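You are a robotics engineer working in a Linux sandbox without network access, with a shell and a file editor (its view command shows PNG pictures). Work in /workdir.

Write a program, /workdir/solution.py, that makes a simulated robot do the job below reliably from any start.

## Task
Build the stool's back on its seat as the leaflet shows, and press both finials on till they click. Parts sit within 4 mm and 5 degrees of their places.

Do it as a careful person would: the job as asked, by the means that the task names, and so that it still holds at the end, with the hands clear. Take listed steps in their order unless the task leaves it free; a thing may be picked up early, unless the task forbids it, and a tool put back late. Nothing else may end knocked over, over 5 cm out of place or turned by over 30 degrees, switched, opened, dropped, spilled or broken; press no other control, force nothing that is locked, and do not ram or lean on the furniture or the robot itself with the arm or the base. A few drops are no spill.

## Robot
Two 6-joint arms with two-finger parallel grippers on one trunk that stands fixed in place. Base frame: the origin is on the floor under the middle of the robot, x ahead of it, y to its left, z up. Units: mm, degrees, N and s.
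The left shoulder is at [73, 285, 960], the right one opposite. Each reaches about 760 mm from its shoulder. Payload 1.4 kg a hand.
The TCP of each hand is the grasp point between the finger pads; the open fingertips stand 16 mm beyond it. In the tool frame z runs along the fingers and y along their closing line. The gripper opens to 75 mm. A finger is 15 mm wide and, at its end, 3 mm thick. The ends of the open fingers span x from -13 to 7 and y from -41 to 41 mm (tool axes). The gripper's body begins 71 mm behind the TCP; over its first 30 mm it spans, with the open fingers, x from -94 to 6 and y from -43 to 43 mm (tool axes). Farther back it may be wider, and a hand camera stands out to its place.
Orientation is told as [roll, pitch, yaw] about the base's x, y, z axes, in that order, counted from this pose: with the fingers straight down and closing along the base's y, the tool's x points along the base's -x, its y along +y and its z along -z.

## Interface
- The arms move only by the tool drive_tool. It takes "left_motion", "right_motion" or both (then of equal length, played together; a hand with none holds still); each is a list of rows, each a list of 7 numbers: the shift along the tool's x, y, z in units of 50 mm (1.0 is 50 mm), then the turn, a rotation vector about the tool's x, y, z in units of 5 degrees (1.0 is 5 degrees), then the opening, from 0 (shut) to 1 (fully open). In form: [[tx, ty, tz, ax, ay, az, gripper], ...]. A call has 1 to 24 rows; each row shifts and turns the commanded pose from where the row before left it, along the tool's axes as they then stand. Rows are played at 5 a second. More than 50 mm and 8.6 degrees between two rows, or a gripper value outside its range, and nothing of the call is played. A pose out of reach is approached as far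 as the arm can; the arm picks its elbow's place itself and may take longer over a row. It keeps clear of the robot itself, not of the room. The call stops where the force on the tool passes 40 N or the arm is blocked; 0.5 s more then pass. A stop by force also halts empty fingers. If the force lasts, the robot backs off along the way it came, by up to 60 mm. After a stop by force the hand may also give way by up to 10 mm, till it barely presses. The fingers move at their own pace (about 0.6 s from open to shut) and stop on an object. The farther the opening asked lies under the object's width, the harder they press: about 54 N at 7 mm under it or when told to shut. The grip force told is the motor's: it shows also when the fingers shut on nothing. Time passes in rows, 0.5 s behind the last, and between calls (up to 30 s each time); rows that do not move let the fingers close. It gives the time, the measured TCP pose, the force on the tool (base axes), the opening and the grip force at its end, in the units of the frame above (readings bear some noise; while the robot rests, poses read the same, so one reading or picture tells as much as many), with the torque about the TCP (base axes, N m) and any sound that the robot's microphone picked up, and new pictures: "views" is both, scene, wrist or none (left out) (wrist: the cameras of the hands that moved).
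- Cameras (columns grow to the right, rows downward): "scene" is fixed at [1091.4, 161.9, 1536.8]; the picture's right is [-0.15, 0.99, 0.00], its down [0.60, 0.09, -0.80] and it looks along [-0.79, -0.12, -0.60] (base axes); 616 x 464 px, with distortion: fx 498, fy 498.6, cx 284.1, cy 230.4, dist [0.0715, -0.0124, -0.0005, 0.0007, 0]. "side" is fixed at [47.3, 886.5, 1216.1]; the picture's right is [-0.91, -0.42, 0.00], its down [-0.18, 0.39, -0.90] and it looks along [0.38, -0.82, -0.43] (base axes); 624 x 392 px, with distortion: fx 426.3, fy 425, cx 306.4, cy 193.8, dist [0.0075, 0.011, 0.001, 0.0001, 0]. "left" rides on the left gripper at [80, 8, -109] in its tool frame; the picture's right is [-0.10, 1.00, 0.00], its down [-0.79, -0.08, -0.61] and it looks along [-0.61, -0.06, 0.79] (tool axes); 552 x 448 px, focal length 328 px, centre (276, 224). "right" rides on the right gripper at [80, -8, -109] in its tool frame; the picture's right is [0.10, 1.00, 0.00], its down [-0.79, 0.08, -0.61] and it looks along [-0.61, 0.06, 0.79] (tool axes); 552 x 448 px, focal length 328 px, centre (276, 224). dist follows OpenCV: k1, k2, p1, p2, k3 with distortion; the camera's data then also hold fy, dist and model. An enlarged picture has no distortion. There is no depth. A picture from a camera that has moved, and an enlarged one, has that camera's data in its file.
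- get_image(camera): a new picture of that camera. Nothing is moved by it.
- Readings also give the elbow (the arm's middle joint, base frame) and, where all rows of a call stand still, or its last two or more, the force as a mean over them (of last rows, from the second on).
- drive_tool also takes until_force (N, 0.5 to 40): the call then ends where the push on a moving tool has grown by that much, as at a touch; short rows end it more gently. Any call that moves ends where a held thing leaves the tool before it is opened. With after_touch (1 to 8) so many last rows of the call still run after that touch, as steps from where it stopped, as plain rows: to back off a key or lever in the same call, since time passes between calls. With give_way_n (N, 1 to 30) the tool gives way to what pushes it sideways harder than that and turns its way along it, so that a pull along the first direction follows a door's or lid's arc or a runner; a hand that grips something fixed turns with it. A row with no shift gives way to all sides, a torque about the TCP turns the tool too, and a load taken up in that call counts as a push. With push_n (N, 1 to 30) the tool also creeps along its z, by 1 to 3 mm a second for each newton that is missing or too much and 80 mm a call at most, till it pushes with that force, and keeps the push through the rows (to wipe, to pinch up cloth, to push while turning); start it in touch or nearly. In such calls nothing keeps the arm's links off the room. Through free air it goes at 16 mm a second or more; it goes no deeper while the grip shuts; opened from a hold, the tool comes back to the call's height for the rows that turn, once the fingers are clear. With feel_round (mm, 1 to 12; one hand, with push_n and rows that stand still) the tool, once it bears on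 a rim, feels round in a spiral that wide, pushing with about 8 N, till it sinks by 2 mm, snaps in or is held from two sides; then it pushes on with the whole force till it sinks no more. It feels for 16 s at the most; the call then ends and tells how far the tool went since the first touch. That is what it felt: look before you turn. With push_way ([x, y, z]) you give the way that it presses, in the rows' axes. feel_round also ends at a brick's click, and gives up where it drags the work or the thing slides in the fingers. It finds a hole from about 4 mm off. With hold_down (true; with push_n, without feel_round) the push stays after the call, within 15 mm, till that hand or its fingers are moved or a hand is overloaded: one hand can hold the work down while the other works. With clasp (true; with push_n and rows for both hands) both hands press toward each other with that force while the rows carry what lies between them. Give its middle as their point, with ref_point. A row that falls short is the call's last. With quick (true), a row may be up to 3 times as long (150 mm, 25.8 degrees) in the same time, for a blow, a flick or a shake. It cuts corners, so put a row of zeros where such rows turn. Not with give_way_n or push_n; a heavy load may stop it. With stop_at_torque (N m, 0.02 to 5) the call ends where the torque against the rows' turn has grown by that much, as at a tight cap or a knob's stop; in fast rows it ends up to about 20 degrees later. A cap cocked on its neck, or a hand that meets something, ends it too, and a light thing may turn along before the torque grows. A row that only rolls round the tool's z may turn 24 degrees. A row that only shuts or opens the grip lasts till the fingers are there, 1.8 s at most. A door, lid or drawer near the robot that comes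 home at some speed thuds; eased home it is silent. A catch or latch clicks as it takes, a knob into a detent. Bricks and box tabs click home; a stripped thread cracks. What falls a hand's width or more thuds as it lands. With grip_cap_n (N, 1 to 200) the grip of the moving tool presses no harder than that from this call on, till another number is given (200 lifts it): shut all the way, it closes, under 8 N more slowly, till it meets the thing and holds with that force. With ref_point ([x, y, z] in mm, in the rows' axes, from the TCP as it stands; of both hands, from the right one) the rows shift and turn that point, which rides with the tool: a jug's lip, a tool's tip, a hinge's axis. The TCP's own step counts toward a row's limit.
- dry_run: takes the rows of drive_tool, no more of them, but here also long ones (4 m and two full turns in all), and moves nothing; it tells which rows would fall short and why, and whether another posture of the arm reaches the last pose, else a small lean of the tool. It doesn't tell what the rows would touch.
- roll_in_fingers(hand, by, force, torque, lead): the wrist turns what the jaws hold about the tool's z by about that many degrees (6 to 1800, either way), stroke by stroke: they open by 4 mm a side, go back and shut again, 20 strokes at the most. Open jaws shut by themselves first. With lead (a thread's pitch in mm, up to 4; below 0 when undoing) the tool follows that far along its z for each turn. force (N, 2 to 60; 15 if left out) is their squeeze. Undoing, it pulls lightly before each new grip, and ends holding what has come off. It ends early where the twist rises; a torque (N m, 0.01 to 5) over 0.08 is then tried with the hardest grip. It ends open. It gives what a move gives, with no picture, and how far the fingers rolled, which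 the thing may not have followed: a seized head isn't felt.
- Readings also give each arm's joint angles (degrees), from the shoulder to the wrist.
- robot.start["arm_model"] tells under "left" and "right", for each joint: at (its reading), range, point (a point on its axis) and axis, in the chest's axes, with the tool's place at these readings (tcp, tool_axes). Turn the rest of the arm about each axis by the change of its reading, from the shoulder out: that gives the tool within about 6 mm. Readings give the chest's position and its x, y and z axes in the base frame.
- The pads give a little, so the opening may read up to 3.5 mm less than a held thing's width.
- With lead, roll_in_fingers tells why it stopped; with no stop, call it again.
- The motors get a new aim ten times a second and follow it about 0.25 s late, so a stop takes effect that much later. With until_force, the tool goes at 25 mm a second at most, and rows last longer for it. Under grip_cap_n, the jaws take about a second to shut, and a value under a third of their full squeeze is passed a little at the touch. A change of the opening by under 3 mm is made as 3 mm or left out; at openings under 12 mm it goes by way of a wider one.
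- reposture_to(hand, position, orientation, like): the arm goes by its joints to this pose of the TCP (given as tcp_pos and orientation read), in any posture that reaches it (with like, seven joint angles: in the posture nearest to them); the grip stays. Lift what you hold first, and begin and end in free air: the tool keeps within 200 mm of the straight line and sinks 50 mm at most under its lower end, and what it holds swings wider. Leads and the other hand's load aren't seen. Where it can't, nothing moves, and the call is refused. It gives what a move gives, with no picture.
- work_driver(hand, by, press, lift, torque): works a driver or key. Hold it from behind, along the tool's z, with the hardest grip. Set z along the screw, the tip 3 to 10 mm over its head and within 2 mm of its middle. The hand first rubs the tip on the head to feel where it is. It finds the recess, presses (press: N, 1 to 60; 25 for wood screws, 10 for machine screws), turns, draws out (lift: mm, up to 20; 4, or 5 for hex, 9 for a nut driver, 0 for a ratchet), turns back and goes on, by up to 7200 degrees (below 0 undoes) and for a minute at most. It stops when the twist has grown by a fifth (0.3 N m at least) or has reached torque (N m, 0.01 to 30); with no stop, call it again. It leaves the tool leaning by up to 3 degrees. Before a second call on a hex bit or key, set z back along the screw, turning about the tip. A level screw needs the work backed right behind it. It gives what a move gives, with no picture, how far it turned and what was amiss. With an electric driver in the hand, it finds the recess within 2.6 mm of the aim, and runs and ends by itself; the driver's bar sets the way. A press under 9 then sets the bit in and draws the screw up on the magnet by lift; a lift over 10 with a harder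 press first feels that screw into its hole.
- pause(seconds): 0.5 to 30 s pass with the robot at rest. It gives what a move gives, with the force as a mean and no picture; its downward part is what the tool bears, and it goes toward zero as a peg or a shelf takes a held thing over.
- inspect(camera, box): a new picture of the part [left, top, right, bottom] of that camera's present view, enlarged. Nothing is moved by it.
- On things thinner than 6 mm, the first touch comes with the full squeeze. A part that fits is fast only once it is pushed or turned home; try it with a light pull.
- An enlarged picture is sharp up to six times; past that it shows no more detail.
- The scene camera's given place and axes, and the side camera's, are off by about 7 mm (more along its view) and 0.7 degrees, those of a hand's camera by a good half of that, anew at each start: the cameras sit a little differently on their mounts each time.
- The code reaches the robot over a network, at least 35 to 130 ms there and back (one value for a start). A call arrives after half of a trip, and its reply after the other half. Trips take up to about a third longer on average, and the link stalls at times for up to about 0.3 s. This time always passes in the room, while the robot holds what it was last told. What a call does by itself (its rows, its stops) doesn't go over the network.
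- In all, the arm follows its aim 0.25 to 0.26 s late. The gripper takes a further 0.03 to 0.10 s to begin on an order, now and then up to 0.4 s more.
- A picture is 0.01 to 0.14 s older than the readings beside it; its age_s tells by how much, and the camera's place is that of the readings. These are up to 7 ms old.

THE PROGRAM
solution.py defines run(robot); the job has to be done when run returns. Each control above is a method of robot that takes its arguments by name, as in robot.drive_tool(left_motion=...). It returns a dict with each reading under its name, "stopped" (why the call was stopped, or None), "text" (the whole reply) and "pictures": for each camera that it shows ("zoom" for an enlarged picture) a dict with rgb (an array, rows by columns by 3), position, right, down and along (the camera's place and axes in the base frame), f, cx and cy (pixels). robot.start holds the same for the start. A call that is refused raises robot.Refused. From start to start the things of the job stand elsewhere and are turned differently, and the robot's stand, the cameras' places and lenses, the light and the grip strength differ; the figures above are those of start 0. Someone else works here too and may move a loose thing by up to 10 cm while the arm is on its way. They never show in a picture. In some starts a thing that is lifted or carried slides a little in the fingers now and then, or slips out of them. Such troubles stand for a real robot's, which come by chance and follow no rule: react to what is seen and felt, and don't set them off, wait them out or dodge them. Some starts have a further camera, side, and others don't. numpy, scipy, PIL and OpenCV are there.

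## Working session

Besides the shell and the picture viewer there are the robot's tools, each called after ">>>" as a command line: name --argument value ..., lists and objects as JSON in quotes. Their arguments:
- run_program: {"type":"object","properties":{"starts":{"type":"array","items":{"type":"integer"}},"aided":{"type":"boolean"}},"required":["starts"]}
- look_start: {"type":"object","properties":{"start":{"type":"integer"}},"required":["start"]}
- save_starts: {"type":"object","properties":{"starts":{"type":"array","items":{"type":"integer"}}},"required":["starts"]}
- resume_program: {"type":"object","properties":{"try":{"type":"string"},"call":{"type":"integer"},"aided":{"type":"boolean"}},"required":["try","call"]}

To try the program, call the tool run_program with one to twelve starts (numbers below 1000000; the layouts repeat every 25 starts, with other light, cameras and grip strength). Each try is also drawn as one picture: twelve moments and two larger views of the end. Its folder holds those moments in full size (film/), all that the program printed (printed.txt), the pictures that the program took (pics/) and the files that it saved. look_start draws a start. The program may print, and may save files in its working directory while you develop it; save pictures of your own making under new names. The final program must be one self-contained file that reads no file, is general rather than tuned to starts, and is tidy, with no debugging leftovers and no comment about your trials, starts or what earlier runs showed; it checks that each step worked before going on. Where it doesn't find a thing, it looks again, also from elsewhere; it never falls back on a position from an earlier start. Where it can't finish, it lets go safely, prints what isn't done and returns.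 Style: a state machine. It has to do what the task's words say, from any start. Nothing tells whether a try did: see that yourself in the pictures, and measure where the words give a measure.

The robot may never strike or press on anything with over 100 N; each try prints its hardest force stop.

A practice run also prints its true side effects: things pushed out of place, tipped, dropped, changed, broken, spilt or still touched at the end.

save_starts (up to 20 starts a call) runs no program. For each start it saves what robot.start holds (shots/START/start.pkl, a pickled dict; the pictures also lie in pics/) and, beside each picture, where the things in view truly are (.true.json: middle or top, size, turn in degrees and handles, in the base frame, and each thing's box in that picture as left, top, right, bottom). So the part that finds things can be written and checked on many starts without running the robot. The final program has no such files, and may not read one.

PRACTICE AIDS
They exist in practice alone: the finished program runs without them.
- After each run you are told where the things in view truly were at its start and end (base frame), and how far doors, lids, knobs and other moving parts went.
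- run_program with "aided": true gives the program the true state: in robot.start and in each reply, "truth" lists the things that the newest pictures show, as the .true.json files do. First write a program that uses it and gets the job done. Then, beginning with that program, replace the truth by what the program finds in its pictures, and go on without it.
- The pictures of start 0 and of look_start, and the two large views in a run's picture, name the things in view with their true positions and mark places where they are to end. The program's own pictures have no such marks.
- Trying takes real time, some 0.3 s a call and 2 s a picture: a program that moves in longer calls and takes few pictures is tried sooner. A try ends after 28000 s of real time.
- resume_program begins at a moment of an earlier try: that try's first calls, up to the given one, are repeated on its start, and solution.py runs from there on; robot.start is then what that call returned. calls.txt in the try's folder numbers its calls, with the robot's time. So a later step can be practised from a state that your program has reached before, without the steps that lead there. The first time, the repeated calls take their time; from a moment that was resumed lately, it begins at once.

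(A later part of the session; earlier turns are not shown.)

>>> run_program --starts '[0,5,13,20]' --aided true

```text
start 0: the program ran to its end; ended at 85 s after 56 calls; force stops 0; side effects: none; picture: runs/014_start0/film.png
truly, at the start (base frame, mm): back post middle [475.0, -340.0, 842.0], turned -90.0 degrees; spindle middle [405.0, -200.0, 827.0], turned -90.0 degrees; spindle middle [335.0, -270.0, 827.0], turned -90.0 degrees; spindle middle [405.0, -270.0, 827.0], turned -90.0 degrees; spindle middle [405.0, -340.0, 827.0], turned -90.0 degrees; spindle middle [475.0, -270.0, 827.0], turned -90.0 degrees; spindle middle [335.0, -200.0, 827.0], turned -90.0 degrees; back post middle [475.0, -200.0, 842.0], turned -90.0 degrees; back rail middle [357.0, 369.0, 756.0], turned 154.0 degrees; ball finial middle [417.0, -463.0, 754.0], turned -75.0 degrees; ball finial middle [231.0, -309.0, 754.0], turned 82.0 degrees; stool seat middle [358.0, 50.0, 754.0], turned -90.0 degrees
truly, at the end (base frame, mm): back post middle [475.0, -340.0, 842.0], turned -90.0 degrees; spindle middle [405.0, -200.0, 827.0], turned -90.0 degrees; spindle middle [335.0, -270.0, 827.0], turned -90.0 degrees; spindle middle [405.0, -270.0, 827.0], turned -90.0 degrees; spindle middle [405.0, -340.0, 827.0], turned -90.0 degrees; spindle middle [475.0, -270.0, 827.0], turned -90.0 degrees; spindle middle [335.0, -200.0, 827.0], turned -90.0 degrees; back post middle [475.0, -200.0, 842.0], turned -90.0 degrees; back rail middle [357.0, 369.0, 756.0], turned 154.0 degrees; ball finial middle [417.0, -463.0, 754.0], turned -75.0 degrees; ball finial middle [231.0, -309.0, 754.0], turned 82.0 degrees; stool seat middle [358.0, 50.0, 754.0], turned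 -90.0 degrees
LEARN #0 t=0 
left 6 zero [ 0.1 -0.6 -0.4 -2.5  0.5  0.1] foot [-305.7  252.6  190. ] lens [-5.   2.1 -1.7 -0.1 -0.4  0. ] sag [ 0.1 -0.  -0. ] white [110.4 102.2  87.2] 8:0.7 8:0.5 8:0.5 8:0.3 5:0.7 6:0.6
right 6 zero [-0.9  0.7 -0.2  0.7 -0.8  3.2] foot [-294.5 -353.2  194.7] lens [-0.1  2.4  3.7  0.1 -0.2  0.2] sag [-0.2 -0.5  0.2] white [107.  103.1  89.9] 8:1.2 8:0.6 7:1.4 8:1.1 8:0.8 6:1.8
SURVEY #38 t=58 
Traceback (most recent call last):
  File "solution.py", line 1670, in run
    job.run(getattr(job,RESUME[0] if RESUME else 'learn'))
    ~~~~~~~^^^^^^^^^^^^^^^^^^^^^^^^^^^^^^^^^^^^^^^^^^^^^^^
  File "solution.py", line 1267, in run
    state = state()
  File "solution.py", line 1656, in state
    r=f(s)
  File "solution.py", line 1316, in survey
    found = [pair for view in self.views for pair in find_lying(part, view, *WORK_AREA)]
                                                     ~~~~~~~~~~^^^^^^^^^^^^^^^^^^^^^^^^
  File "solution.py", line 921, in find_lying
    likely = np.nonzero(view.sample(likeness, view.pixels(spots + core[:, None])) > 0.3)
                        ~~~~~~~~~~~^^^^^^^^^^^^^^^^^^^^^^^^^^^^^^^^^^^^^^^^^^^^^^
  File "solution.py", line 521, in sample
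    return cv2.remap(image, pixels.astype(np.float32), None, cv2.INTER_LINEAR, borderMode=cv2.BORDER_CONSTANT)
           ~~~~~~~~~^^^^^^^^^^^^^^^^^^^^^^^^^^^^^^^^^^^^^^^^^^^^^^^^^^^^^^^^^^^^^^^^^^^^^^^^^^^^^^^^^^^^^^^^^^
cv2.error: OpenCV(4.12.0) /io/opencv/modules/imgproc/src/imgwarp.cpp:1713: error: (-215:Assertion failed) dst.cols < SHRT_MAX && dst.rows < SHRT_MAX && src.cols < SHRT_MAX && src.rows < SHRT_MAX in function 'remap'

start 5: the program ran to its end; ended at 86 s after 56 calls; force stops 0; side effects: none; picture: runs/014_start5/film.png
truly, at the start (base frame, mm): back post middle [475.0, -340.0, 842.0], turned -90.0 degrees; spindle middle [405.0, -200.0, 827.0], turned -90.0 degrees; spindle middle [335.0, -270.0, 827.0], turned -90.0 degrees; spindle middle [405.0, -270.0, 827.0], turned -90.0 degrees; spindle middle [405.0, -340.0, 827.0], turned -90.0 degrees; spindle middle [475.0, -270.0, 827.0], turned -90.0 degrees; spindle middle [335.0, -200.0, 827.0], turned -90.0 degrees; back post middle [475.0, -200.0, 842.0], turned -90.0 degrees; back rail middle [430.0, 371.0, 756.0], turned -36.0 degrees; ball finial middle [557.0, -10.0, 754.0], turned 156.0 degrees; ball finial middle [210.0, -198.0, 754.0], turned -105.0 degrees; stool seat middle [358.0, 50.0, 754.0], turned -90.0 degrees
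truly, at the end (base frame, mm): back post middle [475.0, -340.0, 842.0], turned -90.0 degrees; spindle middle [405.0, -200.0, 827.0], turned -90.0 degrees; spindle middle [335.0, -270.0, 827.0], turned -90.0 degrees; spindle middle [405.0, -270.0, 827.0], turned -90.0 degrees; spindle middle [405.0, -340.0, 827.0], turned -90.0 degrees; spindle middle [475.0, -270.0, 827.0], turned -90.0 degrees; spindle middle [335.0, -200.0, 827.0], turned -90.0 degrees; back post middle [475.0, -200.0, 842.0], turned -90.0 degrees; back rail middle [430.0, 371.0, 756.0], turned -36.0 degrees; ball finial middle [557.0, -10.0, 754.0], turned 156.0 degrees; ball finial middle [210.0, -198.0, 754.0], turned -105.0 degrees; stool seat middle [358.0, 50.0, 754.0], turned -90.0 degrees
LEARN #0 t=0 
left 6 zero [-1.  -0.2  0.2  0.2 -1.1  6.7] foot [-294.9  254.4  191.8] lens [ 0.5 -2.8 -3.   0.  -0.5 -0.3] sag [ 0.2 -0.2  0. ] white [112.9  99.7  87.2] 8:1.3 8:0.4 8:0.5 8:1.0 6:1.0 5:1.5
right 6 zero [ 0.1  0.7 -0.1 -1.2  2.5 -0.9] foot [-302.2 -347.3  196.3] lens [-3.7 -0.9  5.3  0.   0.3  0. ] sag [-0.1 -0.4  0.1] white [114.4  99.8  85.7] 7:1.2 8:0.3 7:0.8 7:0.5 7:0.6 7:1.5
SURVEY #38 t=58 
Traceback (most recent call last):
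  File "solution.py", line 1670, in run
    job.run(getattr(job,RESUME[0] if RESUME else 'learn'))
    ~~~~~~~^^^^^^^^^^^^^^^^^^^^^^^^^^^^^^^^^^^^^^^^^^^^^^^
  File "solution.py", line 1267, in run
    state = state()
  File "solution.py", line 1656, in state
    r=f(s)
  File "solution.py", line 1316, in survey
    found = [pair for view in self.views for pair in find_lying(part, view, *WORK_AREA)]
                                                     ~~~~~~~~~~^^^^^^^^^^^^^^^^^^^^^^^^
  File "solution.py", line 921, in find_lying
    likely = np.nonzero(view.sample(likeness, view.pixels(spots + core[:, None])) > 0.3)
                        ~~~~~~~~~~~^^^^^^^^^^^^^^^^^^^^^^^^^^^^^^^^^^^^^^^^^^^^^^
  File "solution.py", line 521, in sample
    return cv2.remap(image, pixels.astype(np.float32), None, cv2.INTER_LINEAR, borderMode=cv2.BORDER_CONSTANT)
           ~~~~~~~~~^^^^^^^^^^^^^^^^^^^^^^^^^^^^^^^^^^^^^^^^^^^^^^^^^^^^^^^^^^^^^^^^^^^^^^^^^^^^^^^^^^^^^^^^^^
cv2.error: OpenCV(4.12.0) /io/opencv/modules/imgproc/src/imgwarp.cpp:1713: error: (-215:Assertion failed) dst.cols < SHRT_MAX && dst.rows < SHRT_MAX && src.cols < SHRT_MAX && src.rows < SHRT_MAX in function 'remap'

start 13: the program ran to its end; ended at 86 s after 56 calls; force stops 0; side effects: none; picture: runs/014_start13/film.png
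truly, at the start (base frame, mm): back post middle [575.0, -290.0, 842.0], turned -90.0 degrees; spindle middle [505.0, -150.0, 827.0], turned -90.0 degrees; spindle middle [435.0, -220.0, 827.0], turned -90.0 degrees; spindle middle [505.0, -220.0, 827.0], turned -90.0 degrees; spindle middle [505.0, -290.0, 827.0], turned -90.0 degrees; spindle middle [575.0, -220.0, 827.0], turned -90.0 degrees; spindle middle [435.0, -150.0, 827.0], turned -90.0 degrees; back post middle [575.0, -150.0, 842.0], turned -90.0 degrees; back rail middle [449.0, 456.0, 756.0], turned 118.0 degrees; ball finial middle [336.0, -244.0, 754.0], turned -146.0 degrees; ball finial middle [290.0, -130.0, 754.0], turned -95.0 degrees; stool seat middle [457.0, 100.0, 754.0], turned -90.0 degrees
truly, at the end (base frame, mm): back post middle [575.0, -290.0, 842.0], turned -90.0 degrees; spindle middle [505.0, -150.0, 827.0], turned -90.0 degrees; spindle middle [435.0, -220.0, 827.0], turned -90.0 degrees; spindle middle [505.0, -220.0, 827.0], turned -90.0 degrees; spindle middle [505.0, -290.0, 827.0], turned -90.0 degrees; spindle middle [575.0, -220.0, 827.0], turned -90.0 degrees; spindle middle [435.0, -150.0, 827.0], turned -90.0 degrees; back post middle [575.0, -150.0, 842.0], turned -90.0 degrees; back rail middle [449.0, 456.0, 756.0], turned 118.0 degrees; ball finial middle [336.0, -244.0, 754.0], turned -146.0 degrees; ball finial middle [290.0, -130.0, 754.0], turned -95.0 degrees; stool seat middle [457.0, 100.0, 754.0], turned -90.0 degrees
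LEARN #0 t=0 
left 6 zero [-0.9 -0.2 -1.   0.3 -1.1  0.8] foot [-399.1  200.1  187.7] lens [-0.2  1.3 -0.5 -0.5 -0.1  0. ] sag [ 0.  -0.2  0. ] white [108.4  99.3  92.3] 8:0.4 8:0.6 8:0.5 8:0.3 6:0.5 5:0.6
right 6 zero [-0.6  1.3 -0.5  2.1  0.1 -2.4] foot [-389.6 -399.5  198.6] lens [ 4.3 -1.7 -6.2  0.6 -0.1  0. ] sag [-0.1 -0.3  0.3] white [102.9 100.8  96.1] 8:0.5 8:0.8 7:1.0 8:1.0 7:1.2 5:1.4
SURVEY #38 t=58 
Traceback (most recent call last):
  File "solution.py", line 1670, in run
    job.run(getattr(job,RESUME[0] if RESUME else 'learn'))
    ~~~~~~~^^^^^^^^^^^^^^^^^^^^^^^^^^^^^^^^^^^^^^^^^^^^^^^
  File "solution.py", line 1267, in run
    state = state()
  File "solution.py", line 1656, in state
    r=f(s)
  File "solution.py", line 1316, in survey
    found = [pair for view in self.views for pair in find_lying(part, view, *WORK_AREA)]
                                                     ~~~~~~~~~~^^^^^^^^^^^^^^^^^^^^^^^^
  File "solution.py", line 921, in find_lying
    likely = np.nonzero(view.sample(likeness, view.pixels(spots + core[:, None])) > 0.3)
                        ~~~~~~~~~~~^^^^^^^^^^^^^^^^^^^^^^^^^^^^^^^^^^^^^^^^^^^^^^
  File "solution.py", line 521, in sample
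    return cv2.remap(image, pixels.astype(np.float32), None, cv2.INTER_LINEAR, borderMode=cv2.BORDER_CONSTANT)
           ~~~~~~~~~^^^^^^^^^^^^^^^^^^^^^^^^^^^^^^^^^^^^^^^^^^^^^^^^^^^^^^^^^^^^^^^^^^^^^^^^^^^^^^^^^^^^^^^^^^
cv2.error: OpenCV(4.12.0) /io/opencv/modules/imgproc/src/imgwarp.cpp:1713: error: (-215:Assertion failed) dst.cols < SHRT_MAX && dst.rows < SHRT_MAX && src.cols < SHRT_MAX && src.rows < SHRT_MAX in function 'remap'

start 20: the program ran to its end; ended at 88 s after 56 calls; force stops 0; side effects: none; picture: runs/014_start20/film.png
truly, at the start (base frame, mm): back post middle [575.0, -290.0, 842.0], turned -90.0 degrees; spindle middle [505.0, -150.0, 827.0], turned -90.0 degrees; spindle middle [435.0, -220.0, 827.0], turned -90.0 degrees; spindle middle [505.0, -220.0, 827.0], turned -90.0 degrees; spindle middle [505.0, -290.0, 827.0], turned -90.0 degrees; spindle middle [575.0, -220.0, 827.0], turned -90.0 degrees; spindle middle [435.0, -150.0, 827.0], turned -90.0 degrees; back post middle [575.0, -150.0, 842.0], turned -90.0 degrees; back rail middle [436.0, 493.0, 756.0], turned 69.0 degrees; ball finial middle [736.0, -256.0, 754.0], turned 121.0 degrees; ball finial middle [366.0, -336.0, 754.0], turned -136.0 degrees; stool seat middle [458.0, 100.0, 754.0], turned -90.0 degrees
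truly, at the end (base frame, mm): back post middle [575.0, -290.0, 842.0], turned -90.0 degrees; spindle middle [505.0, -150.0, 827.0], turned -90.0 degrees; spindle middle [435.0, -220.0, 827.0], turned -90.0 degrees; spindle middle [505.0, -220.0, 827.0], turned -90.0 degrees; spindle middle [505.0, -290.0, 827.0], turned -90.0 degrees; spindle middle [575.0, -220.0, 827.0], turned -90.0 degrees; spindle middle [435.0, -150.0, 827.0], turned -90.0 degrees; back post middle [575.0, -150.0, 842.0], turned -90.0 degrees; back rail middle [436.0, 493.0, 756.0], turned 69.0 degrees; ball finial middle [736.0, -256.0, 754.0], turned 121.0 degrees; ball finial middle [366.0, -336.0, 754.0], turned -136.0 degrees; stool seat middle [458.0, 100.0, 754.0], turned -90.0 degrees
LEARN #0 t=0 
left 6 zero [-0.4 -0.1 -0.5 -1.8  0.4 -0.5] foot [-405.4  198.   191.3] lens [ 4.7  0.3 -9.6 -0.2 -0.1  0.1] sag [ 0.  -0.1  0. ] white [108.4 102.6  88.9] 8:0.4 8:0.5 8:0.7 8:0.5 5:0.7 5:0.9
right 6 zero [-0.9  0.6 -0.4 -3.1  0.6 -1.4] foot [-413.2 -396.4  194.9] lens [ 5.7  0.5 -4.8 -0.3 -0.   0. ] sag [ 0.1 -0.5  0.1] white [112.5 101.   86.7] 8:0.9 8:0.9 7:1.7 8:1.4 7:1.2 6:1.3
SURVEY #38 t=60 
Traceback (most recent call last):
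  File "solution.py", line 1670, in run
    job.run(getattr(job,RESUME[0] if RESUME else 'learn'))
    ~~~~~~~^^^^^^^^^^^^^^^^^^^^^^^^^^^^^^^^^^^^^^^^^^^^^^^
  File "solution.py", line 1267, in run
    state = state()
  File "solution.py", line 1656, in state
    r=f(s)
  File "solution.py", line 1316, in survey
    found = [pair for view in self.views for pair in find_lying(part, view, *WORK_AREA)]
                                                     ~~~~~~~~~~^^^^^^^^^^^^^^^^^^^^^^^^
  File "solution.py", line 921, in find_lying
    likely = np.nonzero(view.sample(likeness, view.pixels(spots + core[:, None])) > 0.3)
                        ~~~~~~~~~~~^^^^^^^^^^^^^^^^^^^^^^^^^^^^^^^^^^^^^^^^^^^^^^
  File "solution.py", line 521, in sample
    return cv2.remap(image, pixels.astype(np.float32), None, cv2.INTER_LINEAR, borderMode=cv2.BORDER_CONSTANT)
           ~~~~~~~~~^^^^^^^^^^^^^^^^^^^^^^^^^^^^^^^^^^^^^^^^^^^^^^^^^^^^^^^^^^^^^^^^^^^^^^^^^^^^^^^^^^^^^^^^^^
cv2.error: OpenCV(4.12.0) /io/opencv/modules/imgproc/src/imgwarp.cpp:1713: error: (-215:Assertion failed) dst.cols < SHRT_MAX && dst.rows < SHRT_MAX && src.cols < SHRT_MAX && src.rows < SHRT_MAX in function 'remap'
```

```bash
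cd /workdir && wc -l src/*.py && cat src/a_arm.py
```

```text
  457 src/a_arm.py
  222 src/b_see.py
  278 src/c_parts.py
  157 src/d_bench.py
  107 src/dbg.py
  129 src/e_plan.py
  323 src/f_job.py
 1673 total
"""Builds the stool's back: six spindles, two posts, the rail and two finials.

Places are in the seat's frame (mm, degrees): the origin is the middle of the arc of holes, on the
seat's top, and x points to the arc's crown. The holes also serve as the pattern on which each arm
learns how far its readings are off. Parts are found by fitting their outlines to the pictures of
the two hand cameras.
"""

import cv2
import numpy as np
from scipy.spatial.distance import cdist
from scipy.spatial.transform import Rotation


class Trouble(Exception):
    """A step did not work; the state machine decides what follows."""


# ---------------------------------------------------------------------------------------- geometry

UP = np.array([0.0, 0.0, 1.0])
CHANCE = np.random.default_rng(1)


def norm(vectors):
    return np.linalg.norm(vectors, axis=-1)


def unit(vectors):
    return vectors / (norm(vectors)[..., None] + 1e-12)


def heading(degrees):
    angle = np.radians(degrees)
    return np.stack([np.cos(angle), np.sin(angle), 0 * angle], -1)


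def bearing(vectors):
    return np.degrees(np.arctan2(vectors[..., 1], vectors[..., 0]))


def wrap(degrees):
    return (degrees + 180) % 360 - 180


def frame(origin=(0, 0, 0), turn=(0, 0, 0), axes=None):
    """4 x 4 poses from origins and either rotation vectors or axes (columns)."""
    if axes is None:
        turn = np.asarray(turn, float)
        axes = Rotation.from_rotvec(np.radians(turn.reshape(-1, 3))).as_matrix().reshape(turn.shape + (3,))
    origin = np.asarray(origin, float)
    pose = np.zeros(np.broadcast_shapes(origin.shape[:-1], axes.shape[:-2]) + (4, 4))
    pose[..., :3, :3], pose[..., :3, 3], pose[..., 3, 3] = axes, origin, 1
    return pose


def place(pose):
    return pose[..., :3, 3]


def turn_of(pose):
    return Rotation.from_matrix(pose[..., :3, :3]).as_rotvec(degrees=True)


def inverse(pose):
    return np.linalg.inv(pose)


def apply(pose, points):
    return points @ np.swapaxes(pose[..., :3, :3], -1, -2) + place(pose)[..., None, :]


def at(pose, point):
    return pose[..., :3, :3] @ np.asarray(point, float) + place(pose)


def lean(pose):
    return np.degrees(np.arccos(np.clip(pose[..., 2, 2], -1, 1)))


def spun(yaw):
    return frame(turn=np.multiply.outer(yaw, UP))


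def hand_pose(point, yaw, tilt):
    """The fingers point down, raised by tilt toward the heading yaw."""
    return frame(point) @ spun(yaw) @ frame(turn=np.multiply.outer(180 - np.asarray(tilt), [0, 1, 0]))


def moved_balls(pose, balls):
    """Balls are rows of x, y, z and radius."""
    centres = apply(pose, balls[:, :3])
    return np.concatenate([centres, np.broadcast_to(balls[:, 3:], centres.shape[:-1] + (1,))], -1)


# -------------------------------------------------------------------------------------------- arms

JOINT_LOW = np.array([-148.0, -88, 17, -88, 2, -118])
JOINT_HIGH = np.array([173.0, 118, 175, 88, 178, 118])
FRICTION = np.array([0.22, 1.25, 0.65, 0.75, 0.55, 0.55])  # how far a sliding joint trails its aim
LEAST_SLIDE = np.array([0.55, 0.8, 0.8, 0.8, 0.9, 0.9])   # a way that surely takes up a joint's play
STIFFNESS = np.array([24.0, 24, 24, 3, 3, 3])              # N mm for a degree, a degree
FULL_OPENING = 75.0
FINGERTIP = np.array([6.0, 0.0, 15.5])                    # the corner that the hand's camera sees
SHOULDERS = {"left": np.array([60.0, 300, 960]), "right": np.array([60.0, -300, 960])}
FIRST_LOOK = np.array([430.0, 50, 770])                   # the middle of the bench, in the base frame

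# An arm's errors: joint zeros, its place, the camera's shift and turn, sag and play of the joints.
ZERO, SHIFT, LENS_SHIFT, LENS_TURN, SAG, PLAY = (slice(*ends) for ends in
                                                 [(0, 6), (6, 9), (9, 12), (12, 15), (15, 18), (18, 24)])
ERROR_SPREAD = np.r_[[2.0] * 6, [18.0] * 3, [4.0] * 3, [0.45] * 3, 0.6, 0.6, 0.3, [0.08] * 6]
VIEW_SPREAD = np.r_[[0.08] * 6, [0.4] * 3, np.zeros(15)]  # what changes from picture to picture
USUAL_PLAY = -np.array([0.1, 0.05, 0.0, 0.05, 0.1, 0.1])

FINGER_SHAPE = np.array([  # x, z and thickness, in the tool's frame
    [3, 13, 4], [-3, 13, 4], [-9, 7, 4], [3, 2, 5], [-15, -3, 5], [2, -12, 7], [-10, -15, 7], [-24, -17, 7],
    [0, -28, 12], [-18, -32, 12], [-35, -32, 11], [-2, -45, 17], [-25, -50, 17], [-50, -50, 15],
    [-4, -61, 21], [-30, -62, 21], [-55, -62, 21], [-78, -63, 18]], float)
PALM_BALLS = np.array([[x, y, -87, 18] for x in (-78, -44, -10) for y in (-30, 0, 30)]
                      + [[-44, 0, -125, 32], [-44, 0, -160, 36], [-85, 0, -175, 40]], float)


def hand_balls(opening, lens=(80, 0, -109)):
    """The hand and its camera as balls in the tool's frame; the two fingers come first, row by row."""
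    x, z, thickness = np.repeat(FINGER_SHAPE, 2, 0).T
    y = (opening + thickness) / 2 * np.tile([1, -1], len(FINGER_SHAPE))
    camera = np.add(lens, [3, 0, -4])
    stalk = [np.r_[camera + share * (np.array([-14, 0, -140]) - camera), 7] for share in (0.3, 0.55)]
    return np.vstack([np.c_[x, y, z, thickness / 2], PALM_BALLS, np.r_[camera, 17], *stalk])


def chain(side, joints):
    """The tool's pose and the shoulder, elbow and wrist, measured from the arm's foot."""
    q = np.moveaxis(np.radians(joints), -1, 0)[..., None]
    out = heading(joints[..., 0] * side)
    across = np.cross(UP, out)

    def pitched(angle):
        return np.sin(angle) * out + np.cos(angle) * UP

    shoulder = 20 * out
    elbow = shoulder + 264 * pitched(q[1])
    wrist = elbow + 245 * pitched(q[1] + q[2]) + 60 * pitched(q[1] + q[2] - np.pi / 2)
    pitch = q[1] + q[2] + q[3]
    under = pitched(pitch + np.pi / 2)
    z = np.sin(q[4]) * pitched(pitch) + side * np.cos(q[4]) * across
    x = np.cos(q[5]) * under + side * np.sin(q[5]) * np.cross(z, under)
    tcp = wrist + 74 * pitched(pitch) + 166.3 * z + 44 * x
    return frame(tcp, axes=np.stack([x, np.cross(z, x), z], -1)), (shoulder, elbow, wrist)


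def unchain(side, pose):
    """Joint angles for poses measured from the arm's foot; NaN where they are out of reach."""
    x, z = pose[..., :3, 0], pose[..., :3, 2]
    knuckle = place(pose) - 166.3 * z - 44 * x
    out = heading(bearing(knuckle))
    pitch = np.arctan2((z * out).sum(-1), z[..., 2]) % (2 * np.pi)
    reach = (knuckle * out).sum(-1) - 20 - 74 * np.sin(pitch)
    rise = knuckle[..., 2] - 74 * np.cos(pitch)
    forearm = np.hypot(245, 60)
    with np.errstate(invalid="ignore"):
        bend = np.arccos((reach ** 2 + rise ** 2 - 264 ** 2 - forearm ** 2) / (2 * 264 * forearm))
    lift = np.arctan2(reach, rise) - np.arctan2(forearm * np.sin(bend), 264 + forearm * np.cos(bend))
    elbow = bend + np.arctan2(60, 245)
    under = np.cos(pitch)[..., None] * out - np.sin(pitch)[..., None] * UP
    swivel = np.arccos(np.clip(side * (z * np.cross(UP, out)).sum(-1), -1, 1))
    roll = np.arctan2((x * np.cross(z, under)).sum(-1), (x * under).sum(-1))
    swing = np.radians(bearing(out))
    return np.degrees(np.stack([swing * side, lift, elbow, pitch - lift - elbow, swivel, roll * side], -1))


def room(joints):
    """Degrees left to the nearest joint limit; negative where the pose is out of reach."""
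    return np.nan_to_num(np.minimum(joints - JOINT_LOW, JOINT_HIGH - joints).min(-1), nan=-99)


def weight_on(joints):
    """The share of their greatest load that the three pitching joints bear."""
    levers = np.sin(np.radians(np.cumsum(joints[..., 1:4], -1)))
    return levers @ np.array([[0.46, 0, 0], [0.4, 0.75, 0], [0.14, 0.25, 1]])


def read_pose(reply, name):
    axes = Rotation.from_euler("xyz", reply[name + "_orientation"], degrees=True).as_matrix()
    return frame(reply[name + "_tcp_pos"], axes=axes * [-1, 1, -1])


def picture_pose(picture):
    axes = np.array([picture["right"], picture["down"], picture["along"]]).T
    return frame(picture["position"], axes=Rotation.from_matrix(axes).as_matrix())


class Arm:
    """One arm: what it reads, how far that is off, and its motions, which are planned in joint angles."""

    def __init__(self, robot, name):
        self.robot, self.name = robot, name
        self.side = 1 if name == "right" else -1
        self.mount = inverse(read_pose(robot.start, name)) @ picture_pose(robot.start["pictures"][name])
        self.expected = np.zeros(len(ERROR_SPREAD))
        self.expected[SHIFT], self.expected[PLAY] = SHOULDERS[name] - FIRST_LOOK, USUAL_PLAY
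        self.spread = ERROR_SPREAD.copy()
        self.error, self.doubt = self.expected.copy(), np.diag(self.spread ** 2)
        self.sightings, self.white = [], np.ones(3)
        self.play, self.bias = np.zeros(6), np.zeros(6)
        self.load = np.zeros((0, 4))
        self.joints = None
        self.read(robot.start)
        self.aim, self.opening = self.joints, min(self.width, FULL_OPENING)

    def read(self, reply):
        joints = self.joints_at(read_pose(reply, self.name))
        if np.isnan(joints).any():
            joints = np.delete(np.array(reply[self.name + "_joint angles"], float), 2)
        if self.joints is not None:
            self.play = np.clip(self.play + (joints - self.joints) / 0.15, -1, 1)
        self.joints, self.width, self.reply = joints, reply[self.name + "_width"], reply
        self.force = np.array(reply.get(self.name + "_mean force", reply[self.name + "_force"]))

    def joints_at(self, reading):
        return unchain(self.side, frame(-SHOULDERS[self.name]) @ reading)

    def true_joints(self, joints, play, error):
        sag = np.insert(weight_on(joints) * error[..., SAG], [0, 3, 3], 0, -1)
        return joints + error[..., ZERO] + sag + play * error[..., PLAY]

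    def pose_at(self, joints, play=0, error=None):
        """The tool's true pose at these readings."""
        error = self.error if error is None else error
        return frame(error[..., SHIFT]) @ chain(self.side, self.true_joints(joints, play, error))[0]

    def lens(self, error=None):
        """The camera's true pose on the tool."""
        error = self.error if error is None else error
        return frame(turn=error[..., LENS_TURN]) @ frame(error[..., LENS_SHIFT]) @ self.mount

    @property
    def pose(self):
        return self.pose_at(self.joints, self.play)

    @property
    def foot(self):
        return self.error[SHIFT]

    @property
    def gape(self):
        return max(self.opening, self.width)

    def solve(self, pose):
        """The readings at which the tool truly has this pose."""
        true = unchain(self.side, frame(-self.foot) @ pose)
        first = true - self.error[ZERO]
        return first + true - self.true_joints(first, 0, self.error)

    def line(self, start, end, step=8.0):
        """Joint angles along a straight way between two poses."""
        turn = turn_of(end @ inverse(start))
        count = int(max(norm(place(end) - place(start)) / step, norm(turn) / 3)) + 2
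        shares = np.linspace(0, 1, count)[:, None]
        axes = frame(turn=shares * turn)[:, :3, :3] @ start[:3, :3]
        return self.solve(frame(place(start) + shares * (place(end) - place(start)), axes=axes))

    def balls(self, joints, opening=None, laden=True):
        """The hand (fingers first), what it holds and the arm, as balls."""
        hand = hand_balls(self.gape if opening is None else opening, place(self.lens()))
        hand = np.vstack([hand, self.load]) if laden else hand
        pose, (shoulder, elbow, wrist) = chain(self.side, self.true_joints(joints, 0, self.error))
        links = np.stack([(shoulder + 2 * elbow) / 3] + [elbow + (wrist - elbow) * k / 5 for k in range(6)], -2)
        links = np.concatenate([links, np.full(links.shape[:-1] + (1,), 45.0)], -1)
        return np.concatenate([moved_balls(pose, hand), links], -2) + np.r_[self.foot, 0]

    def screen(self):
        """The hand as balls that cover all it hides from a camera."""
        balls = self.balls(self.joints, laden=False)
        balls[:2 * len(FINGER_SHAPE), 3] += 4
        return balls

    def play_rows(self, aims, **options):
        """Sends joint aims, one a row, as the tool's own steps."""
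        aims = np.clip(aims, JOINT_LOW + 0.5, JOINT_HIGH - 0.5)
        for first in range(0, len(aims), 24):
            part = aims[first:first + 24]
            poses = chain(self.side, np.vstack([self.aim, part]))[0]
            steps = inverse(poses[:-1]) @ poses[1:]
            rows = np.c_[place(steps) / 50, turn_of(steps) / 5, np.full(len(part), self.opening / FULL_OPENING)]
            self.read(self.robot.drive_tool(**{self.name + "_motion": rows.tolist()}, **options))
            self.aim = part[-1]
            if self.reply["stopped"]:
                self.aim = self.joints
                raise Trouble(f"the {self.name} arm was stopped: {self.reply['stopped']}")

    def paced(self, waypoints, speed):
        """Rows that pass the waypoints at up to speed (mm a row), easing in and out."""
        dense = np.vstack([np.linspace(a, b, 12) for a, b in zip(waypoints[:-1], waypoints[1:])])
        poses = chain(self.side, dense)[0]
        steps = inverse(poses[:-1]) @ poses[1:]
        way = np.r_[0, np.cumsum(np.maximum(norm(place(steps)), 5.5 * norm(turn_of(steps))) + 1e-6)]
        count = int(way[-1] / speed) + 3
        paces = np.minimum(1, np.minimum(np.arange(count) + 1, count - np.arange(count)) / 3)
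        marks = np.cumsum(paces) / paces.sum() * way[-1]
        return np.stack([np.interp(marks, way, column) for column in dense.T], -1)

    def drag(self, way):
        return self.bias + FRICTION * np.clip(way / 0.4, -1, 1)

    def sweep(self, waypoints, speed=38):
        """A quick move through free air."""
        ways = np.diff(np.vstack([self.joints, waypoints]), axis=0)
        rows = self.paced(np.vstack([self.aim, waypoints + self.bias + 0.6 * (self.drag(ways) - self.bias)]), speed)
        self.play_rows(rows)
        self.read(self.robot.pause(seconds=1.0))

    def glide(self, path, speed=10, **options):
        """A slow move that keeps close to its path, because the joints' friction is allowed for."""
        if room(path).min() < 1:
            raise Trouble(f"the {self.name} arm cannot reach along the way")
        rows = self.paced(path, speed)
        ahead = np.vstack([rows[1:], rows[-1:]]) - np.vstack([path[:1], rows[:-1]])
        aims = rows + self.drag(ahead * len(rows) * 0.5)
        self.play_rows(np.vstack([self.paced(np.array([self.aim, aims[0]]), 30), aims[1:], aims[-1], aims[-1]]), **options)

    def glide_to(self, pose, speed=10, **options):
        self.glide(self.line(self.pose_at(self.joints), pose), speed, **options)

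    def approach(self, pose, back, tolerance, points=((0, 0, 0),), tries=3):
        """Comes to a pose from the offset back with all joints sliding; again till the tool's points are in line."""
        goal, start, points = self.solve(pose), self.solve(frame(back) @ pose), np.array(points, float)
        if min(room(goal), room(start)) < 1:
            raise Trouble(f"the {self.name} arm cannot reach the place")
        way = np.where(goal - start > -0.3, 1, -1) * np.maximum(abs(goal - start), LEAST_SLIDE)
        for _ in range(tries):
            run_up = goal - way + self.drag(-way)
            slide = np.linspace(goal - way, goal, 7) + self.drag(way)
            self.play_rows(np.vstack([self.paced(np.array([self.aim, run_up]), 20), run_up, slide, slide[[-1, -1]]]))
            self.bias = self.bias + 0.5 * np.clip(goal - self.joints, -1.2, 1.2)
            misses = apply(self.pose_at(self.joints), points) - apply(pose, points)
            if norm(misses - 0.7 * np.outer(misses @ unit(back), unit(back))).max() < tolerance:
                break

    def shift(self, way, speed=10):
        self.glide_to(frame(way) @ self.pose_at(self.joints), speed)

    def lean_on(self, rest, force):
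        """From the joint angles rest, at which the hand touches, bends the joints as a downward push of force asks."""
        heights = place(self.pose_at(rest + np.vstack([np.zeros(6), 0.1 * np.eye(6)])))[:, 2]
        bend = -force * (heights[1:] - heights[0]) / 0.1 / STIFFNESS
        self.play_rows(self.paced(np.array([self.aim, rest + bend + self.drag(bend)]), 6))

    def grip(self, opening):
        self.opening = opening
        self.play_rows(np.tile(self.aim, (3, 1)))


# ------------------------------------------------------------------------------------ free space

def box(low, high, rounding=0.0):
    """An upright box between two corners, with rounded upright edges."""
    return np.array(low, np.float32), np.array(high, np.float32), rounding


def box_distance(points, boxes, reach=80.0):
    x, y, z = np.ascontiguousarray(points.reshape(-1, 3).T, np.float32)
    least = np.full(len(x), reach, np.float32)
    for low, high, rounding in boxes:
        near = np.flatnonzero((z < high[2] + reach) & (x > low[0] - reach) & (x < high[0] + reach)
                              & (y > low[1] - reach) & (y < high[1] + reach))
        along, across, rise = (np.maximum(low[k] - way[near], way[near] - high[k]) for k, way in enumerate((x, y, z)))
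        least[near] = np.minimum(least[near], outside(outside(along + rounding, across + rounding) - rounding, rise))
    return least.reshape(points.shape[:-1])


def outside(a, b):
    """The distance from a corner, given the distances from its two faces."""
    return np.sqrt(np.maximum(a, 0) ** 2 + np.maximum(b, 0) ** 2) + np.minimum(np.maximum(a, b), 0)


def ball_distance(points, groups, reach=80.0):
    flat = points.reshape(-1, 3)
    x, y, z = np.ascontiguousarray(flat.T, np.float32)
    least = np.full(len(flat), reach)
    for balls in groups:
        low, high = (balls[:, :3] - balls[:, 3:]).min(0) - reach, (balls[:, :3] + balls[:, 3:]).max(0) + reach
        near = np.flatnonzero((x > low[0]) & (x < high[0]) & (y > low[1]) & (y < high[1]) & (z > low[2]) & (z < high[2]))
        for some in np.array_split(near, len(near) // 30000 + 1):
            least[some] = np.minimum(least[some], (cdist(flat[some], balls[:, :3]) - balls[:, 3]).min(1))
    return least.reshape(points.shape[:-1])


class Space:
    """What stands in the arms' way, and ways round it."""

    MARGIN = 28.0

    def __init__(self, arms):
        self.arms, self.boxes, self.things = arms, {}, {}

    def ground(self, points):
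        """The height of the top on which something would lie at each point."""
        heights = np.full(points.shape[:-1], -np.inf)
        for low, high, rounding in self.boxes.values():
            if high[2] <= 0:
                over = box_distance(points * [1, 1, 0] + high * UP, [(low, high, rounding)]) <= 0
                heights = np.where(over, np.maximum(heights, high[2]), heights)
        return heights

    def in_sight(self, eye, points, hands, ignore=()):
        """Whether nothing lies between the eye and each point; hands are balls."""
        ways = eye[..., None, :] - points
        marks = np.minimum(np.r_[2, 6, np.arange(11, 130, 5), np.arange(130, 400, 12)], norm(ways)[..., None] - 30)
        samples = points[..., None, :] + marks[..., None] * unit(ways)[..., None, :]
        boxes = [each for name, each in self.boxes.items() if not name.startswith("unseen")]
        things = [balls * [1, 1, 1, 0.8] for name, balls in self.things.items() if name not in ignore]
        return ((box_distance(samples, boxes, 1.0).min(-1) > -1)
                & (ball_distance(samples[..., 2:, :], hands + things, 1.0).min(-1) > 0))

    def clearance(self, arm, joints, opening=None, ignore=(), laden=True):
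        """For each set of joint angles, the gap between the arm and what is nearest."""
        balls = arm.balls(joints, opening, laden)
        plinth = box(*(arm.foot - SHOULDERS[arm.name] + np.array([[-200, -480, 0], [145, 480, 895]])))
        boxes = [plinth] + [each for name, each in self.boxes.items() if name not in ignore]
        groups = [other.balls(other.joints) + [0, 0, 0, 8] for other in self.arms
                  if other is not arm and other.name not in ignore]
        groups += [thing for name, thing in self.things.items() if name not in ignore]
        to_boxes = box_distance(balls[..., :3], boxes) - balls[..., 3]
        to_boxes[..., :10] *= 3  # the fingertips may come close to a top
        return np.minimum(to_boxes, ball_distance(balls[..., :3], groups) - balls[..., 3]).min(-1)

    def route(self, arm, goal):
        """Waypoints to the goal: straight if that is clear, else the shortest clear detour."""
        ends = np.array([arm.joints, goal])
        poses, end_gaps = arm.pose_at(ends), self.clearance(arm, ends)

        def slack(vias):
            joints = arm.paced(np.vstack([ends[0], *vias, goal]), 22)
            from_ends = norm(place(arm.pose_at(joints))[:, None] - place(poses))
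            need = np.minimum((end_gaps - 3 + 0.15 * from_ends).min(1), self.MARGIN)
            return (self.clearance(arm, joints) - need).min()

        def length(vias):
            return (norm(np.diff(np.vstack([ends[0], *vias, goal]), axis=0) * [8, 8, 6, 3, 3, 1.5])).sum()

        detours = [np.zeros((0, 6))]
        for scale in (20, 40, 70, 100, 140, 180, 230):
            for _ in range(30):
                shifts = scale * (CHANCE.normal(size=(2, 3)) * 0.35 + UP * CHANCE.uniform(0, 1.4, (2, 1)))
                shifts += unit(arm.foot - place(poses)) * scale * CHANCE.uniform(0, 1.2, (2, 1))
                vias = arm.solve(frame(shifts) @ poses)
                vias = vias[(room(vias) > 4) & (CHANCE.random(2) < 0.85)]
                detours += [vias] if len(vias) else []
        best = -np.inf, None
        for vias in sorted(detours, key=length):
            best = max(best, (slack(vias), vias), key=lambda pair: pair[0])
            if best[0] >= 0:
                break
        if best[0] < -0.4 * self.MARGIN:
            raise Trouble(f"the {arm.name} arm finds no clear way")
        return np.vstack([best[1], goal])
```

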